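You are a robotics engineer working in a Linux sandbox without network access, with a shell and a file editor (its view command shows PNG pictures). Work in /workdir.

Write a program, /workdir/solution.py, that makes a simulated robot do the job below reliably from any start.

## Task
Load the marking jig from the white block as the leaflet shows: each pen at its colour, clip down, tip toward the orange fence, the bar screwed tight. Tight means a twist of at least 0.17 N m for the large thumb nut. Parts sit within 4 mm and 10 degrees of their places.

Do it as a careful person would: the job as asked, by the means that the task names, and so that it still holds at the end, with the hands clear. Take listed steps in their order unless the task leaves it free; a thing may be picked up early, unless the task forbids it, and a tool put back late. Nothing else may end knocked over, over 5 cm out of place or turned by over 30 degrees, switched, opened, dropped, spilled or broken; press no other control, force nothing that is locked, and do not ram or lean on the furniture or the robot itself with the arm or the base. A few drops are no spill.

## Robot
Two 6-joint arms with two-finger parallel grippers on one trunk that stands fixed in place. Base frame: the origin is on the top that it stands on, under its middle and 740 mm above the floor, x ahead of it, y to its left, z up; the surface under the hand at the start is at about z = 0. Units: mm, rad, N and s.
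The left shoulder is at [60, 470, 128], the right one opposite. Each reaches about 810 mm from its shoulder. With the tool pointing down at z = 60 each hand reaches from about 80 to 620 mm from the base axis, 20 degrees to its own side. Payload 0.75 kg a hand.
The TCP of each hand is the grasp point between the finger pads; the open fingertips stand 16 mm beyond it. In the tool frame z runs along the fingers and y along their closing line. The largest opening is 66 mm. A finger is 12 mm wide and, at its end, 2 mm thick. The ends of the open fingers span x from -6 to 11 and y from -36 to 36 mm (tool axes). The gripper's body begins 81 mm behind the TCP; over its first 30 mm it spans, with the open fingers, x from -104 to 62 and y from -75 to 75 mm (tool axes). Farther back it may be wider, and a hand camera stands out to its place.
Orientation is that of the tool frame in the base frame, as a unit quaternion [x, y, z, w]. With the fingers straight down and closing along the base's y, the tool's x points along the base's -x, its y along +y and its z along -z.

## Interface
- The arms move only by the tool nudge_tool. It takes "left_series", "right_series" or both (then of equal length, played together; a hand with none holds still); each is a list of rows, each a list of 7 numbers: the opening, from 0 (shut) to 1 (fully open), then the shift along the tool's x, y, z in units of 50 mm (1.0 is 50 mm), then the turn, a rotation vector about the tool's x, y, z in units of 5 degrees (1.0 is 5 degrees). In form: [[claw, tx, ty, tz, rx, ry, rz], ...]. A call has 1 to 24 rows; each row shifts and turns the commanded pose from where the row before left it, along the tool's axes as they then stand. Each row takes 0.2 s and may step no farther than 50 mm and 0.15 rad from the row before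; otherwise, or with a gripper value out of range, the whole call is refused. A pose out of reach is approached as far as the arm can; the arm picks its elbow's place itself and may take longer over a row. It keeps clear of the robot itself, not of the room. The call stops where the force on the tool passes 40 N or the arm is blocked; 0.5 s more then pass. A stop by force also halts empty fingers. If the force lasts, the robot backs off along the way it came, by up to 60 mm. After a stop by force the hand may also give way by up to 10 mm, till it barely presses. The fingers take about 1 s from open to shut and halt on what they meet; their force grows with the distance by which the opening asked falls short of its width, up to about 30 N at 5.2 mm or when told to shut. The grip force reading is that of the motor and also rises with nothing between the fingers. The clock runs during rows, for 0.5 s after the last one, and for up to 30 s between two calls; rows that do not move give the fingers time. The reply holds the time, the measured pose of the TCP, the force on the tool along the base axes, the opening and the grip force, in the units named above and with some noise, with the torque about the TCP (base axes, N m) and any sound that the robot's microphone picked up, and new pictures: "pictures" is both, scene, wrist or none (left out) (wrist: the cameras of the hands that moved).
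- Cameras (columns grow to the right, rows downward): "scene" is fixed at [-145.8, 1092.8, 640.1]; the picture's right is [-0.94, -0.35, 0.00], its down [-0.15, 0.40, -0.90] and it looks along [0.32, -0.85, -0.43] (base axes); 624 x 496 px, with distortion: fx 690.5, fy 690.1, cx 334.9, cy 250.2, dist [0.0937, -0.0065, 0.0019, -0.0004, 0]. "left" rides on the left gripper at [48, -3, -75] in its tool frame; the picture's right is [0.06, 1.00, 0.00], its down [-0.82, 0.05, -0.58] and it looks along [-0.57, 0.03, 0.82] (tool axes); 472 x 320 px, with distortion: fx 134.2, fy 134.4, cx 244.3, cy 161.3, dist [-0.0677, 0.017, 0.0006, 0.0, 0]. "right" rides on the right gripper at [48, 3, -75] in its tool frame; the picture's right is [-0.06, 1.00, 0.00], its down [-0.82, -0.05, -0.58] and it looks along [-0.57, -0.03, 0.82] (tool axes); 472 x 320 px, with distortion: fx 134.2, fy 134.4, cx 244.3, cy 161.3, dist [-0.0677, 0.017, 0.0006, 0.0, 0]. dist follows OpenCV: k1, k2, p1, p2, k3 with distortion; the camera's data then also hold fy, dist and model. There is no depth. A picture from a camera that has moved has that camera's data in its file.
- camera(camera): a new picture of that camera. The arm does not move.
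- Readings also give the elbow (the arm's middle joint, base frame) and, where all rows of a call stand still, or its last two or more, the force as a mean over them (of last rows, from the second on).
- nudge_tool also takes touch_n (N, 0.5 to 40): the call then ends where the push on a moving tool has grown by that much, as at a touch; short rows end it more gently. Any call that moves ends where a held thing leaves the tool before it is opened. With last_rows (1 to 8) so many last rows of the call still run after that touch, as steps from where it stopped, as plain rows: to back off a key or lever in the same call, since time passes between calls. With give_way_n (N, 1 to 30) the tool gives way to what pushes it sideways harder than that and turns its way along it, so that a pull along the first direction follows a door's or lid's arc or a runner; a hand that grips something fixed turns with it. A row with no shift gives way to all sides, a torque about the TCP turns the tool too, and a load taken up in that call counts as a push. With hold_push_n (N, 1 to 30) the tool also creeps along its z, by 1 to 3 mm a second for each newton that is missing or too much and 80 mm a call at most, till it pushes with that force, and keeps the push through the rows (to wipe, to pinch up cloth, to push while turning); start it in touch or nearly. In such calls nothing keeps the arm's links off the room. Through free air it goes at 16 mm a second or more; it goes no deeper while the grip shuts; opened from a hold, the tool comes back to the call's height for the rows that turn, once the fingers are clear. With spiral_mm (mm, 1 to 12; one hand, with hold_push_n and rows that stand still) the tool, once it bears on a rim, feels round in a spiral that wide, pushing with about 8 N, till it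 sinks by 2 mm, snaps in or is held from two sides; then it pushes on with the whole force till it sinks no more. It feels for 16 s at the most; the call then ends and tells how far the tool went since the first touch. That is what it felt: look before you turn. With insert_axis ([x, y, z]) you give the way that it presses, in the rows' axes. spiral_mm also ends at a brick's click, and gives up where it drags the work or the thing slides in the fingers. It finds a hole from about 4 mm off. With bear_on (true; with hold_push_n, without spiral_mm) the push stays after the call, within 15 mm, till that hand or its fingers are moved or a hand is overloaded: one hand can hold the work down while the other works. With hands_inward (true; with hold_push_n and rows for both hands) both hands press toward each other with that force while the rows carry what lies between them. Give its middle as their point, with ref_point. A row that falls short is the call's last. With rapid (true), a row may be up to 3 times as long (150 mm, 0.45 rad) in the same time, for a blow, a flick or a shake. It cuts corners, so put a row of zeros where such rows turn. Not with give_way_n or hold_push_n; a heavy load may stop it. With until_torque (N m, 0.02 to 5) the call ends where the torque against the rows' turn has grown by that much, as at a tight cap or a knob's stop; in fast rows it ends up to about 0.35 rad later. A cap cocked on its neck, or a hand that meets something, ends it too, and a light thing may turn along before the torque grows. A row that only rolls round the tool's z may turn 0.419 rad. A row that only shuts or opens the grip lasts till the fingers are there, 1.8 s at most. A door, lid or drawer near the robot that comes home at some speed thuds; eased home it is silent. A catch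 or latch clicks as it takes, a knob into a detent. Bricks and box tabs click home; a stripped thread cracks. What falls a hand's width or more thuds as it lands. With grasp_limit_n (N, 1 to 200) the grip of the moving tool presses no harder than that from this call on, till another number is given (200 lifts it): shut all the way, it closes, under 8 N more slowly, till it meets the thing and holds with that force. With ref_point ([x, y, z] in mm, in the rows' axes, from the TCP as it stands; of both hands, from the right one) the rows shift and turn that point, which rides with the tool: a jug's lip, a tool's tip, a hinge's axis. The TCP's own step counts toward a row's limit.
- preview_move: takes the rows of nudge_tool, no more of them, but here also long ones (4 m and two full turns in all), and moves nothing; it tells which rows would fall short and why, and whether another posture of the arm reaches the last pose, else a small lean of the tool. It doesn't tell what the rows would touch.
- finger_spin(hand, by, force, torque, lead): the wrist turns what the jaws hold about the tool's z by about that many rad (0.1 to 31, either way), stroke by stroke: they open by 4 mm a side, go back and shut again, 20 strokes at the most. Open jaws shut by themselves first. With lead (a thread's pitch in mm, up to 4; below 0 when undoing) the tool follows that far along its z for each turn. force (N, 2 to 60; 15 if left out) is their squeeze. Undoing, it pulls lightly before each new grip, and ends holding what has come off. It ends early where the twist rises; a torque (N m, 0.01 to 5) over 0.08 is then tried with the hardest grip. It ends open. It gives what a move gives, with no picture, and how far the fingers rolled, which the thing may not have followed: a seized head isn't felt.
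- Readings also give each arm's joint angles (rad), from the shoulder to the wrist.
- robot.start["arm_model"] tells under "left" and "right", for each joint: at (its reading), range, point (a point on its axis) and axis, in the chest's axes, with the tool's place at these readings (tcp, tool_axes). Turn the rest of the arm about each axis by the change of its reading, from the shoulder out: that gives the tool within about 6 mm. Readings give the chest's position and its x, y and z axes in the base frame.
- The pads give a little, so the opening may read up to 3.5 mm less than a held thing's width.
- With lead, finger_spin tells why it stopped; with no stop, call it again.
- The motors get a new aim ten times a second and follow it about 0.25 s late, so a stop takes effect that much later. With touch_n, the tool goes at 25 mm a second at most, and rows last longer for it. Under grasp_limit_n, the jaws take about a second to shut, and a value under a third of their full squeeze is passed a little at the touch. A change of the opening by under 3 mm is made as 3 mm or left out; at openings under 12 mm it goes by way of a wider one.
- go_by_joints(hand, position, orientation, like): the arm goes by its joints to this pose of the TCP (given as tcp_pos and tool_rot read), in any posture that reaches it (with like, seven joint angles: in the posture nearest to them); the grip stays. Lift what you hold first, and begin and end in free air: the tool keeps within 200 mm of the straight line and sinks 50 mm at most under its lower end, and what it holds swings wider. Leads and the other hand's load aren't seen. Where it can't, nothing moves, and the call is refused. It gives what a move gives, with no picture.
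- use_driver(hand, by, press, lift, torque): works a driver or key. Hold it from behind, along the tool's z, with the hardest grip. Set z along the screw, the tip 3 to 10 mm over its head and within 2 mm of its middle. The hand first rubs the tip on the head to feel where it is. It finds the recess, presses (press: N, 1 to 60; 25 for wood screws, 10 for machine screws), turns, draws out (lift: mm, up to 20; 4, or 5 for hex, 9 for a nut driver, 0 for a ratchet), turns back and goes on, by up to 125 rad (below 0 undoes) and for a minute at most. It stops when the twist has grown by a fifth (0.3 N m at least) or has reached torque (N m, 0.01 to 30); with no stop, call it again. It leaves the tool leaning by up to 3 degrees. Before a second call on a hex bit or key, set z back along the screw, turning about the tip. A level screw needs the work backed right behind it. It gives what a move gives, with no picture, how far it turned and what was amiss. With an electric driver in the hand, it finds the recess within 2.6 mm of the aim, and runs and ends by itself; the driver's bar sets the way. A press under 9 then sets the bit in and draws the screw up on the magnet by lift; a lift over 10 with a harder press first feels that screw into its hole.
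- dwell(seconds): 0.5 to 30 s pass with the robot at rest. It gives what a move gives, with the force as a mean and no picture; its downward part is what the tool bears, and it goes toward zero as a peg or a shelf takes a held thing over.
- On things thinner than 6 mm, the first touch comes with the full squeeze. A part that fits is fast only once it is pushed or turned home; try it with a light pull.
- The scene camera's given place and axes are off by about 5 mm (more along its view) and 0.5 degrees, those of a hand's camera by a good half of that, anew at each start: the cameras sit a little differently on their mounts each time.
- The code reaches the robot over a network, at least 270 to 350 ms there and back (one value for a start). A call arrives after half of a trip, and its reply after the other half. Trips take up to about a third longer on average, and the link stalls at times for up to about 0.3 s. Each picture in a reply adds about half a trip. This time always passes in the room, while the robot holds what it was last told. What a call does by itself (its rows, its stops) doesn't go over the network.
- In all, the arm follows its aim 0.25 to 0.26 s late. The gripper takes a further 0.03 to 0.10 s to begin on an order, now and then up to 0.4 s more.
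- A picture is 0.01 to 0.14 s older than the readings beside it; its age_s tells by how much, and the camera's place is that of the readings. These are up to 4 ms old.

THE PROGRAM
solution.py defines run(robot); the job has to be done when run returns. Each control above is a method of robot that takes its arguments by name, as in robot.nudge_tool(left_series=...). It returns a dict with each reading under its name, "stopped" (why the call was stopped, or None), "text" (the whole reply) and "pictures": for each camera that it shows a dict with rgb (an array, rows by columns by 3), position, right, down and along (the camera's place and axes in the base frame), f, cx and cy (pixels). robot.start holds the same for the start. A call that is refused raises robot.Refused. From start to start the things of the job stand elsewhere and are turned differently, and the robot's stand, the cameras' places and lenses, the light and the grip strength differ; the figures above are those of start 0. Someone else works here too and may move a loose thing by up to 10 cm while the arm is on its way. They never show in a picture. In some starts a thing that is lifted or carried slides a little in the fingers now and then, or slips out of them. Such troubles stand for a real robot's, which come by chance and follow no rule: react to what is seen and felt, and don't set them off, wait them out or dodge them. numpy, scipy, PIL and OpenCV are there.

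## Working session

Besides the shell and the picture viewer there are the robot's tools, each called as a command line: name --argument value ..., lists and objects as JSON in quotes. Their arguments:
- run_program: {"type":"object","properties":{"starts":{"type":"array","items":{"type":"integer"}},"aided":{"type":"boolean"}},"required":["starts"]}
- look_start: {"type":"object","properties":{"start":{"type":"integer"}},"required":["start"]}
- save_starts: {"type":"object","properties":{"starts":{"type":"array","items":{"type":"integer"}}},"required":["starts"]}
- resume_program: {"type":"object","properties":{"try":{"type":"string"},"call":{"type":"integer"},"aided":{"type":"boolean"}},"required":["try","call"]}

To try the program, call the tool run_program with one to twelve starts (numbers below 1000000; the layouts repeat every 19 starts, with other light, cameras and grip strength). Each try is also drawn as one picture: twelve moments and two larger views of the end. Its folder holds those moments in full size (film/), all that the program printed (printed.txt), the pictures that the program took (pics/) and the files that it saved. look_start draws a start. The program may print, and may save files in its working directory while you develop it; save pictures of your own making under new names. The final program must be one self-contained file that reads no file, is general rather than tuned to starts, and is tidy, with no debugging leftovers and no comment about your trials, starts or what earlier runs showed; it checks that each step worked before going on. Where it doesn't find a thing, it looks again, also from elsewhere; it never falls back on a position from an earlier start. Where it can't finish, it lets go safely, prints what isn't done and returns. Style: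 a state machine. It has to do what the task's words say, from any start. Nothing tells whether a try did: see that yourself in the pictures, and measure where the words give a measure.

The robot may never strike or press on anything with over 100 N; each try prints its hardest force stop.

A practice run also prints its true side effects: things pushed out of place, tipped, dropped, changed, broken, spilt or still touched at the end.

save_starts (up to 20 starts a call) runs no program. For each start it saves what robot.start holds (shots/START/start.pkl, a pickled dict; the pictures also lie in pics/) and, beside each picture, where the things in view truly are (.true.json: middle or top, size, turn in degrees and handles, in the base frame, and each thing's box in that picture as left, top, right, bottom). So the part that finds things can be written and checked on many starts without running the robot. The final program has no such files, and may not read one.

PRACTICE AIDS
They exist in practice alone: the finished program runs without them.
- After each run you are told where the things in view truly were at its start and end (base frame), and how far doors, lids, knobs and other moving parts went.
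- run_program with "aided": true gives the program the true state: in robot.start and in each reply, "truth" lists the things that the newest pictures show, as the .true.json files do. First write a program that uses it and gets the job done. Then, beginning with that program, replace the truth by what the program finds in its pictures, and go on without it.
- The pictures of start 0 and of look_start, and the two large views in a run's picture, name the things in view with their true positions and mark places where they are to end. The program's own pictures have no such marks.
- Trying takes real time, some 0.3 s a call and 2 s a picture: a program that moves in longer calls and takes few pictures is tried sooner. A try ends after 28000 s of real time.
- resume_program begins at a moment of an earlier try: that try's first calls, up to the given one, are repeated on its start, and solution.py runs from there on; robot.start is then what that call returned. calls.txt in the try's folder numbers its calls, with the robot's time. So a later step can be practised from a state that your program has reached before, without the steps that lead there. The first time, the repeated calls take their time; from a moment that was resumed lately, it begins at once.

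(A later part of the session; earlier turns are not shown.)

View /workdir/tmp/a.png

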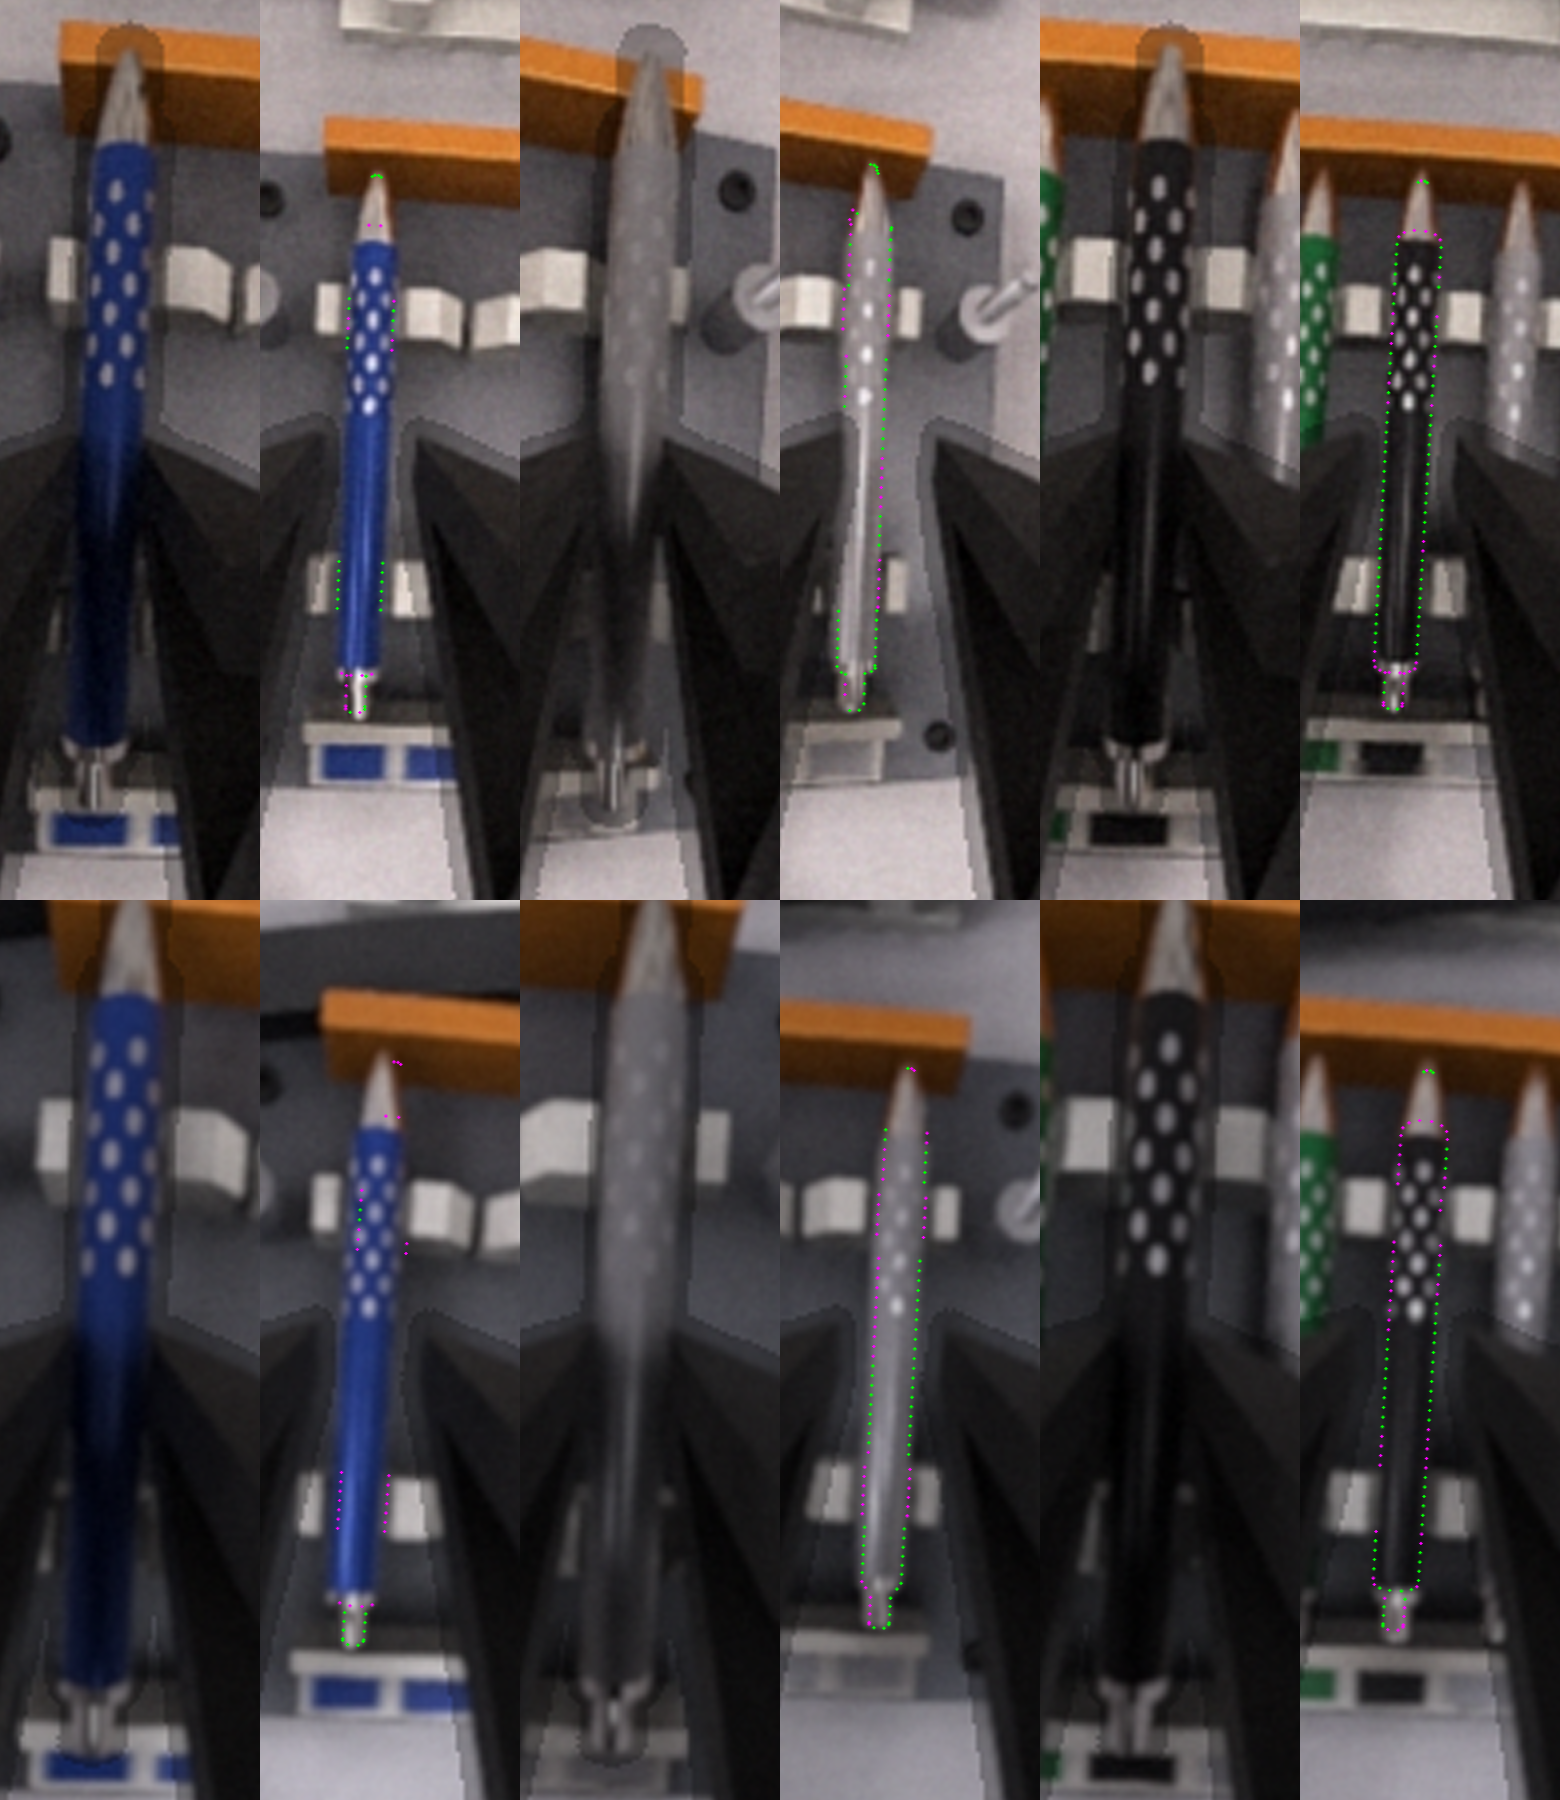

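```bash
cd /workdir; ls; wc -l src/*; cat build.sh; cat src/a_geometry.py
```

```text
__pycache__
build.sh
geo.py
kin.py
lib.py
model.py
pics
runs
shots
solution.py
src
start0
tmp
vis.py
  355 src/a_geometry.py
  148 src/b_station.py
  379 src/c_arm.py
  153 src/d_sight.py
   48 src/dev.py
   47 src/x0.py
   65 src/x1.py
   59 src/x2.py
   43 src/x3.py
   43 src/x4.py
   12 src/x5.py
    7 src/x6.py
   38 src/x7.py
 1397 total
#!/bin/bash
# build.sh <last part>: lib.py for offline work, solution.py for the robot
cd /workdir
cat src/a_*.py src/b_*.py src/c_*.py $(ls src/d_*.py src/e_*.py src/f_*.py 2>/dev/null) src/dev.py > lib.py
[ -n "$1" ] && cat lib.py "$@" > solution.py
python3 -m py_compile lib.py solution.py
"""Loads the marking jig: ten pens from the white block, then the clamp bar, then the two nuts.

All places are in the station frame, which is fixed to the jig: x runs from the colour strip to the
orange fence, y towards the white block, z up from the table. Each hand finds that frame with its
own camera by matching the edges of a solid model. Units are mm, rad, N and s.
"""
import copy

import cv2
import numpy as np
from scipy.ndimage import gaussian_filter1d
from scipy.spatial.transform import Rotation

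X, Y, Z = np.eye(3)
DEG = np.pi / 180


class Trouble(Exception):
    """A step did not work out."""


# ----------------------------------------------------------------------------- geometry

def unit(v):
    v = np.asarray(v, float)
    return v / np.maximum(np.linalg.norm(v, axis=-1, keepdims=True), 1e-12)


def turn(vector):
    """Rotation matrix of a rotation vector."""
    return cv2.Rodrigues(np.asarray(vector, float))[0]


def heading(angle):
    return np.array([np.cos(angle), np.sin(angle), 0.0])


def wrap(angle, period=2 * np.pi):
    return (angle + period / 2) % period - period / 2


def spread(shift, angle):
    """Covariance of a pose from the deviations of its place (mm) and its turn (degrees)."""
    return np.diag(np.r_[np.ones(3) * shift, np.ones(3) * angle * DEG] ** 2)


class Pose:
    """A frame: its origin p and its axes, the columns of R."""

    def __init__(self, p, R=np.eye(3)):
        self.p = np.array(p, float)
        self.R = np.array(R, float)

    @staticmethod
    def from_axes(p, x, z):
        """The frame with this z axis whose x axis lies nearest to x."""
        z = unit(z)
        y = unit(np.cross(z, x))
        return Pose(p, np.array([np.cross(y, z), y, z]).T)

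    def __matmul__(self, other):
        return Pose(self.p + self.R @ other.p, self.R @ other.R)

    def inverse(self):
        return Pose(-self.R.T @ self.p, self.R.T)

    def outer(self, points):
        return np.asarray(points, float) @ self.R.T + self.p

    def inner(self, points):
        return (np.asarray(points, float) - self.p) @ self.R

    def moved(self, shift):
        return Pose(self.p + shift, self.R)

    def nudged(self, step):
        """Shifted by step[:3] and turned about its own origin by step[3:], in the outer axes."""
        return Pose(self.p + step[:3], turn(step[3:]) @ self.R)

    def minus(self, other):
        """The step that nudges the other pose onto this one."""
        return np.r_[self.p - other.p, Rotation.from_matrix(self.R @ other.R.T).as_rotvec()]


class Camera:
    """One picture with its lens, its pose and a mask of the pixels that are not hidden."""

    def __init__(self, picture):
        u, _, v = np.linalg.svd(np.array([picture[k] for k in ("right", "down", "along")], float).T)
        self.pose = Pose(picture["position"], u @ v)
        self.focal = np.array([picture["f"], picture["fy"]], float)
        self.centre = np.array([picture["cx"], picture["cy"]], float)
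        self.dist = np.array(picture["dist"], float)
        self.rgb = np.asarray(picture["rgb"], np.float32)
        self.mask = np.ones(self.rgb.shape[:2], np.float32)

    def at(self, pose):
        other = copy.copy(self)
        other.pose = pose
        return other

    def distort(self, xy):
        k1, k2, p1, p2, k3 = self.dist
        x, y = xy[..., 0], xy[..., 1]
        r2 = x * x + y * y
        gain = 1 + r2 * (k1 + r2 * (k2 + r2 * k3))
        return np.stack([x * gain + 2 * p1 * x * y + p2 * (r2 + 2 * x * x),
                         y * gain + p1 * (r2 + 2 * y * y) + 2 * p2 * x * y], -1)

    def project(self, points):
        local = self.pose.inner(points)
        depth = np.maximum(local[..., 2:], np.linalg.norm(local[..., :2], axis=-1, keepdims=True) / 3 + 1e-6)
        return self.distort(local[..., :2] / depth) * self.focal + self.centre

    def rays(self, pixels):
        seen = (np.asarray(pixels, float) - self.centre) / self.focal
        xy = seen.copy()
        for _ in range(25):
            xy += 0.6 * (seen - self.distort(xy))
        return unit(np.concatenate([xy, np.ones_like(xy[..., :1])], -1) @ self.pose.R.T)

    def on_level(self, pixels, z):
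        rays = self.rays(pixels)
        return self.pose.p + rays * (z - self.pose.p[2]) / rays[..., 2:]

    def read(self, pixels):
        """Colours at these pixels, and for each 1 where it is in plain view, else 0."""
        pixels = np.asarray(pixels, np.float32)
        shape = pixels.shape[:-1]
        grid = np.clip(pixels, -9, 9999).reshape(-1, shape[-1], 2)
        colours = cv2.remap(self.rgb, grid, None, cv2.INTER_CUBIC, borderMode=cv2.BORDER_REPLICATE)
        return colours.reshape(shape + (3,)), cv2.remap(self.mask, grid, None, cv2.INTER_NEAREST).reshape(shape)

    def hide(self, outline, margin=4):
        """Masks the inside of a closed outline in space."""
        outline = np.asarray(outline, float)
        share = np.linspace(0, 1, 8, endpoint=False)[:, None]
        points = outline[:, None] + share * (np.roll(outline, -1, 0) - outline)[:, None]
        polygon = [self.project(points.reshape(-1, 3)).round().astype(np.int32)]
        self.mask = self.mask.copy()
        cv2.fillPoly(self.mask, polygon, 0)
        cv2.polylines(self.mask, polygon, True, 0, 2 * margin)


# ----------------------------------------------------------------------------- solid models

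PAINT = dict(table=(205, 198, 203), plate=(112, 108, 120), white=(250, 243, 238), orange=(225, 120, 45),
             blue=(50, 80, 180), red=(205, 45, 55), green=(45, 140, 70), black=(50, 47, 50),
             grey=(165, 160, 170), steel=(150, 145, 152), chrome=(200, 192, 190),
             brass=(175, 135, 62), bar=(60, 58, 62), hole=(12, 12, 12),
             yellow=(228, 185, 42))


class Prism:
    """A convex polygon swept along a vector and scaled. Its edges are "all", "top" (the far face's) or "none"."""

    def __init__(self, base, sweep, paint, edges="all", taper=1.0):
        near = np.array(base, float)
        far, following = near + sweep + (taper - 1) * (near - near.mean(0)), np.roll(near, -1, 0)
        self.paint = np.array(PAINT[paint], float)
        self.corners = np.vstack([near, far])
        normals = unit(np.vstack([np.cross(following - near, far - near), [np.cross(*(near[1:3] - near[0]))] * 2]))
        anchors = np.vstack([near, near[:1], far[:1]])
        self.normals = normals * np.sign(((anchors - self.corners.mean(0)) * normals).sum(1))[:, None]
        self.offsets = (self.normals * anchors).sum(1)
        lines = np.concatenate([np.stack(ends, 1) for ends in
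                                ((far, np.roll(far, -1, 0)), (near, following), (near, far))])
        self.edges = lines[:dict(all=len(lines), top=len(near), none=0)[edges]]

    def placed(self, pose):
        other = copy.copy(self)
        other.corners, other.edges = pose.outer(self.corners), pose.outer(self.edges)
        other.normals = self.normals @ pose.R.T
        other.offsets = self.offsets + other.normals @ pose.p
        return other


def box(xs, ys, zs, paint, edges="all"):
    base = [(xs[i], ys[j], zs[0]) for i, j in ((0, 0), (1, 0), (1, 1), (0, 1))]
    return Prism(base, Z * (zs[1] - zs[0]), paint, edges)


def post(x, y, radius, zs, paint, edges="all", sides=12, taper=1.0):
    radius *= 2 / (1 + np.cos(np.pi / sides))
    base = [(x, y, zs[0]) + radius * heading(2 * np.pi * i / sides) for i in range(sides)]
    return Prism(base, Z * (zs[1] - zs[0]), paint, edges, taper)


class Edges:
    """Points on edges as a camera should see them, with the change of colour across each."""

    def __init__(self, camera, points, directions, contrast=None):
        self.camera, self.points, self.contrast = camera, points, contrast
        self.pixels = camera.project(points)
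        self.along = unit(camera.project(points + 0.1 * unit(directions)) - self.pixels)
        self.across = self.along[:, ::-1] * (-1, 1)

    def subset(self, keep):
        other = copy.copy(self)
        for name in ("points", "pixels", "along", "across", "contrast"):
            setattr(other, name, getattr(self, name)[keep])
        return other

    def slopes(self, pivot):
        """How far each edge moves across itself as all points shift and turn about the pivot."""
        gradient = np.stack([((self.camera.project(self.points + 0.05 * axis) - self.pixels) * self.across).sum(1)
                             for axis in (X, Y, Z)], 1) / 0.05
        return np.c_[gradient, np.cross(self.points - pivot, gradient)]

    def responses(self, reach):
        """Offsets across the edges, half a pixel apart, and how well the picture steps there."""
        offsets = np.arange(-reach, reach + 0.1, 0.5)
        line = self.pixels[:, None] + offsets[:, None] * self.across[:, None]
        reads = [self.camera.read(line + k * self.along[:, None]) for k in (-1, 0, 1)]
        steps = gaussian_filter1d(sum(r[0] for r in reads) / 3, 1.2, axis=1, order=1, mode="nearest") * 2
        return offsets, (steps * unit(self.contrast)[:, None]).sum(2) / np.sqrt(3) * reads[1][1]


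class Solids:
    """Prisms that hide one another; only those of `subject` give edges."""

    def __init__(self, subject, others=()):
        prisms = list(subject) + list(others)
        counts = [len(p.normals) for p in prisms]
        self.normals = np.vstack([p.normals for p in prisms]).astype(np.float32)
        self.offsets = np.concatenate([p.offsets for p in prisms]).astype(np.float32)
        self.first = np.cumsum([0] + counts[:-1])
        self.owner = np.repeat(np.arange(len(prisms)), counts)
        self.low, self.high = (np.array([end(p.corners, 0) for p in prisms]) for end in (np.min, np.max))
        shade = np.interp(self.normals[:, 2], [-1, 0, 0.7, 1], [0.4, 0.6, 0.88, 1])
        paints = np.array([p.paint for p in prisms])[self.owner]
        self.colours = np.where((paints == PAINT["brass"]).all(1, keepdims=True), paints, paints * shade[:, None])
        self.lines = np.concatenate([p.edges for p in subject])
        self.line_owner = np.repeat(np.arange(len(subject)), [len(p.edges) for p in subject])

    def cast(self, origin, rays):
        """For each ray the distance to the first prism, that prism and the face it meets."""
        slant = rays.astype(np.float32) @ self.normals.T
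        slant[np.abs(slant) < 1e-7] = 1e-7
        reach = (self.offsets - self.normals @ origin.astype(np.float32)) / slant
        entries = np.where(slant < 0, reach, -1e9)
        enter = np.maximum.reduceat(entries, self.first, 1)
        leave = np.minimum.reduceat(np.where(slant > 0, reach, 1e9), self.first, 1)
        enter = np.where((enter <= leave) & (enter > 0), enter, 1e9)
        prism = enter.argmin(1)
        return enter.min(1), prism, np.where(self.owner == prism[:, None], entries, -2e9).argmax(1)

    def height(self, place):
        """Height of the highest prism at this place, overhangs above 140 left aside."""
        return max(140 - self.cast(np.r_[place[:2], 140.0], -Z[None])[0][0], 0)

    def clearance(self, points):
        """A lower bound of each point's distance from the prisms, 30 at most; below 0 inside one."""
        near = ((points.min(0) < self.high + 30) & (points.max(0) > self.low - 30)).all(1)[self.owner]
        first = np.flatnonzero(np.diff(self.owner[near], prepend=-1))
        heights = self.normals[near] @ points.T.astype(np.float32) - self.offsets[near, None]
        return np.maximum.reduceat(heights, first).min(0, initial=30)

    def edges(self, camera, gap):
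        """The visible edges that stand out, sampled about `gap` pixels apart."""
        eye = camera.pose.p
        starts, spans = self.lines[:, 0], self.lines[:, 1] - self.lines[:, 0]
        ranges = np.maximum(np.linalg.norm(starts + spans / 2 - eye, axis=1), 30)
        counts = np.minimum(np.linalg.norm(spans, axis=1) * camera.focal[0] / ranges / gap + 0.7, 80).astype(int)
        line = np.repeat(np.arange(len(counts)), counts)
        share = (np.arange(len(line)) - np.repeat(np.cumsum(counts) - counts, counts) + 0.5) / counts[line]
        points = starts[line] + share[:, None] * spans[line]
        pixels = camera.project(points)
        keep = (camera.read(pixels)[1] > 0) & (np.abs(pixels / camera.mask.shape[::-1] - 0.5) < 0.488).all(1)
        line, points = line[keep], points[keep]
        edges = Edges(camera, points, spans[line])
        ranges = np.linalg.norm(points - eye, axis=1)
        hits = [self.cast(eye, camera.rays(edges.pixels + k * edges.across)) for k in (-1.3, -0.15, 0.15, 1.3)]
        own = [(prism == self.line_owner[line]) & (np.abs(far - ranges) < 3) for far, prism, _ in hits[1:3]]
        unhidden = np.minimum(hits[1][0], hits[2][0]) > ranges - 3
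        colours = [self.colours[face] for _, _, face in hits]
        edges.contrast = colours[2] - colours[1]
        size = np.linalg.norm(edges.contrast, axis=1) / np.sqrt(3)
        even = np.maximum(np.abs(colours[0] - colours[1]), np.abs(colours[3] - colours[2])).max(1) < 0.4 * size
        return edges.subset((own[0] | own[1]) & unhidden & even & (size > 28)
                            & (np.maximum(hits[0][0], hits[3][0]) < 1e8))


class Match:
    """Finds the rigid step that lays model edges on a picture's edges.

    `sample(step, gap)` gives the edges after a step and the pivot that they turn about. The result is
    `step` with its covariance `cov`, the number of edge points `count` and the share `good` that fit.
    """

    def __init__(self, sample, prior, reach=0):
        self.step, self.cov, self.count, self.good = np.zeros(6), prior, 0, 0.0
        self.prior = prior
        if reach:
            self.search(*sample(self.step, 7), reach)
        for width in (3, 1.5, 1):
            self.refine(*sample(self.step, 4), width)

    def search(self, edges, pivot, reach):
        """Random search over the prior, narrowing from blurred to sharp responses."""
        if len(edges.points) < 8:
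            return
        slopes = edges.slopes(pivot)
        offsets, responses = edges.responses(reach)
        responses = np.clip(responses / 12, 0, 1)
        chance, cov = np.random.default_rng(0), self.prior
        for blur in (6, 4, 2.6, 1.6):
            ridges = (gaussian_filter1d(responses, blur, axis=1, mode="constant")
                      - 0.7 * gaussian_filter1d(responses, 3 * blur, axis=1, mode="constant"))
            steps = np.vstack([self.step, self.step + chance.normal(size=(3000, 6)) @ np.linalg.cholesky(cov).T])
            columns = np.clip(((steps @ slopes.T + reach) * 2).round().astype(int), 0, len(offsets) - 1)
            best = steps[np.argsort(-ridges[np.arange(len(slopes)), columns].mean(1))[:25]]
            self.step, cov = best[0], np.cov(best.T) + 1e-3 * self.prior

    def refine(self, edges, pivot, width):
        """Robust least squares on the strongest response near each edge point."""
        self.count, self.good = len(edges.points), 0.0
        if self.count < 8:
            return
        slopes = edges.slopes(pivot)
        offsets, responses = edges.responses(7)
        inner = responses[:, 1:-1]
        peaks = np.sqrt(np.abs(inner)) * ((inner >= responses[:, :-2]) & (inner > responses[:, 2:]) & (inner > 3.5))
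        rows, stiffness, step = np.arange(self.count), np.linalg.inv(self.prior), np.zeros(6)
        for _ in range(5):
            scores = peaks * np.exp(-0.5 * ((offsets[1:-1] - (slopes @ step)[:, None]) / width) ** 2)
            k = scores.argmax(1) + 1
            a, b, c = responses[rows, k - 1], responses[rows, k], responses[rows, k + 1]
            misses = offsets[k] + 0.25 * (a - c) / np.minimum(a - 2 * b + c, -1e-6) - slopes @ step
            weights = 4 * (scores.max(1) > 0) * np.clip(b / 15, 0, 1) / (1 + (misses / (0.35 * width)) ** 2)
            self.cov = np.linalg.inv((slopes.T * weights) @ slopes + stiffness)
            step += self.cov @ ((slopes.T * weights) @ misses - stiffness @ (self.step + step))
        self.step = self.step + step
        self.edges, self.fits = edges, (np.abs(misses) < 0.7) & (weights > 0)
        self.good = self.fits.mean()


def locate_camera(camera, sample, prior, reach):
    """Corrects the camera's pose by the edges that `sample(camera, gap)` gives."""
    def view(step, gap):
        seen = camera.at(camera.pose.nudged(-step))
        return sample(seen, gap), seen.pose.p

    match = Match(view, prior, reach)
    return camera.at(camera.pose.nudged(-match.step)), match


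def locate_thing(camera, shape, pose, others, prior, reach):
    """Corrects the pose of a thing of this shape that lies among other prisms."""
    def view(step, gap):
        place = pose.nudged(step)
        return Solids([p.placed(place) for p in shape], others).edges(camera, gap * 0.6), place.p

    match = Match(view, prior, reach)
    return pose.nudged(match.step), match
```

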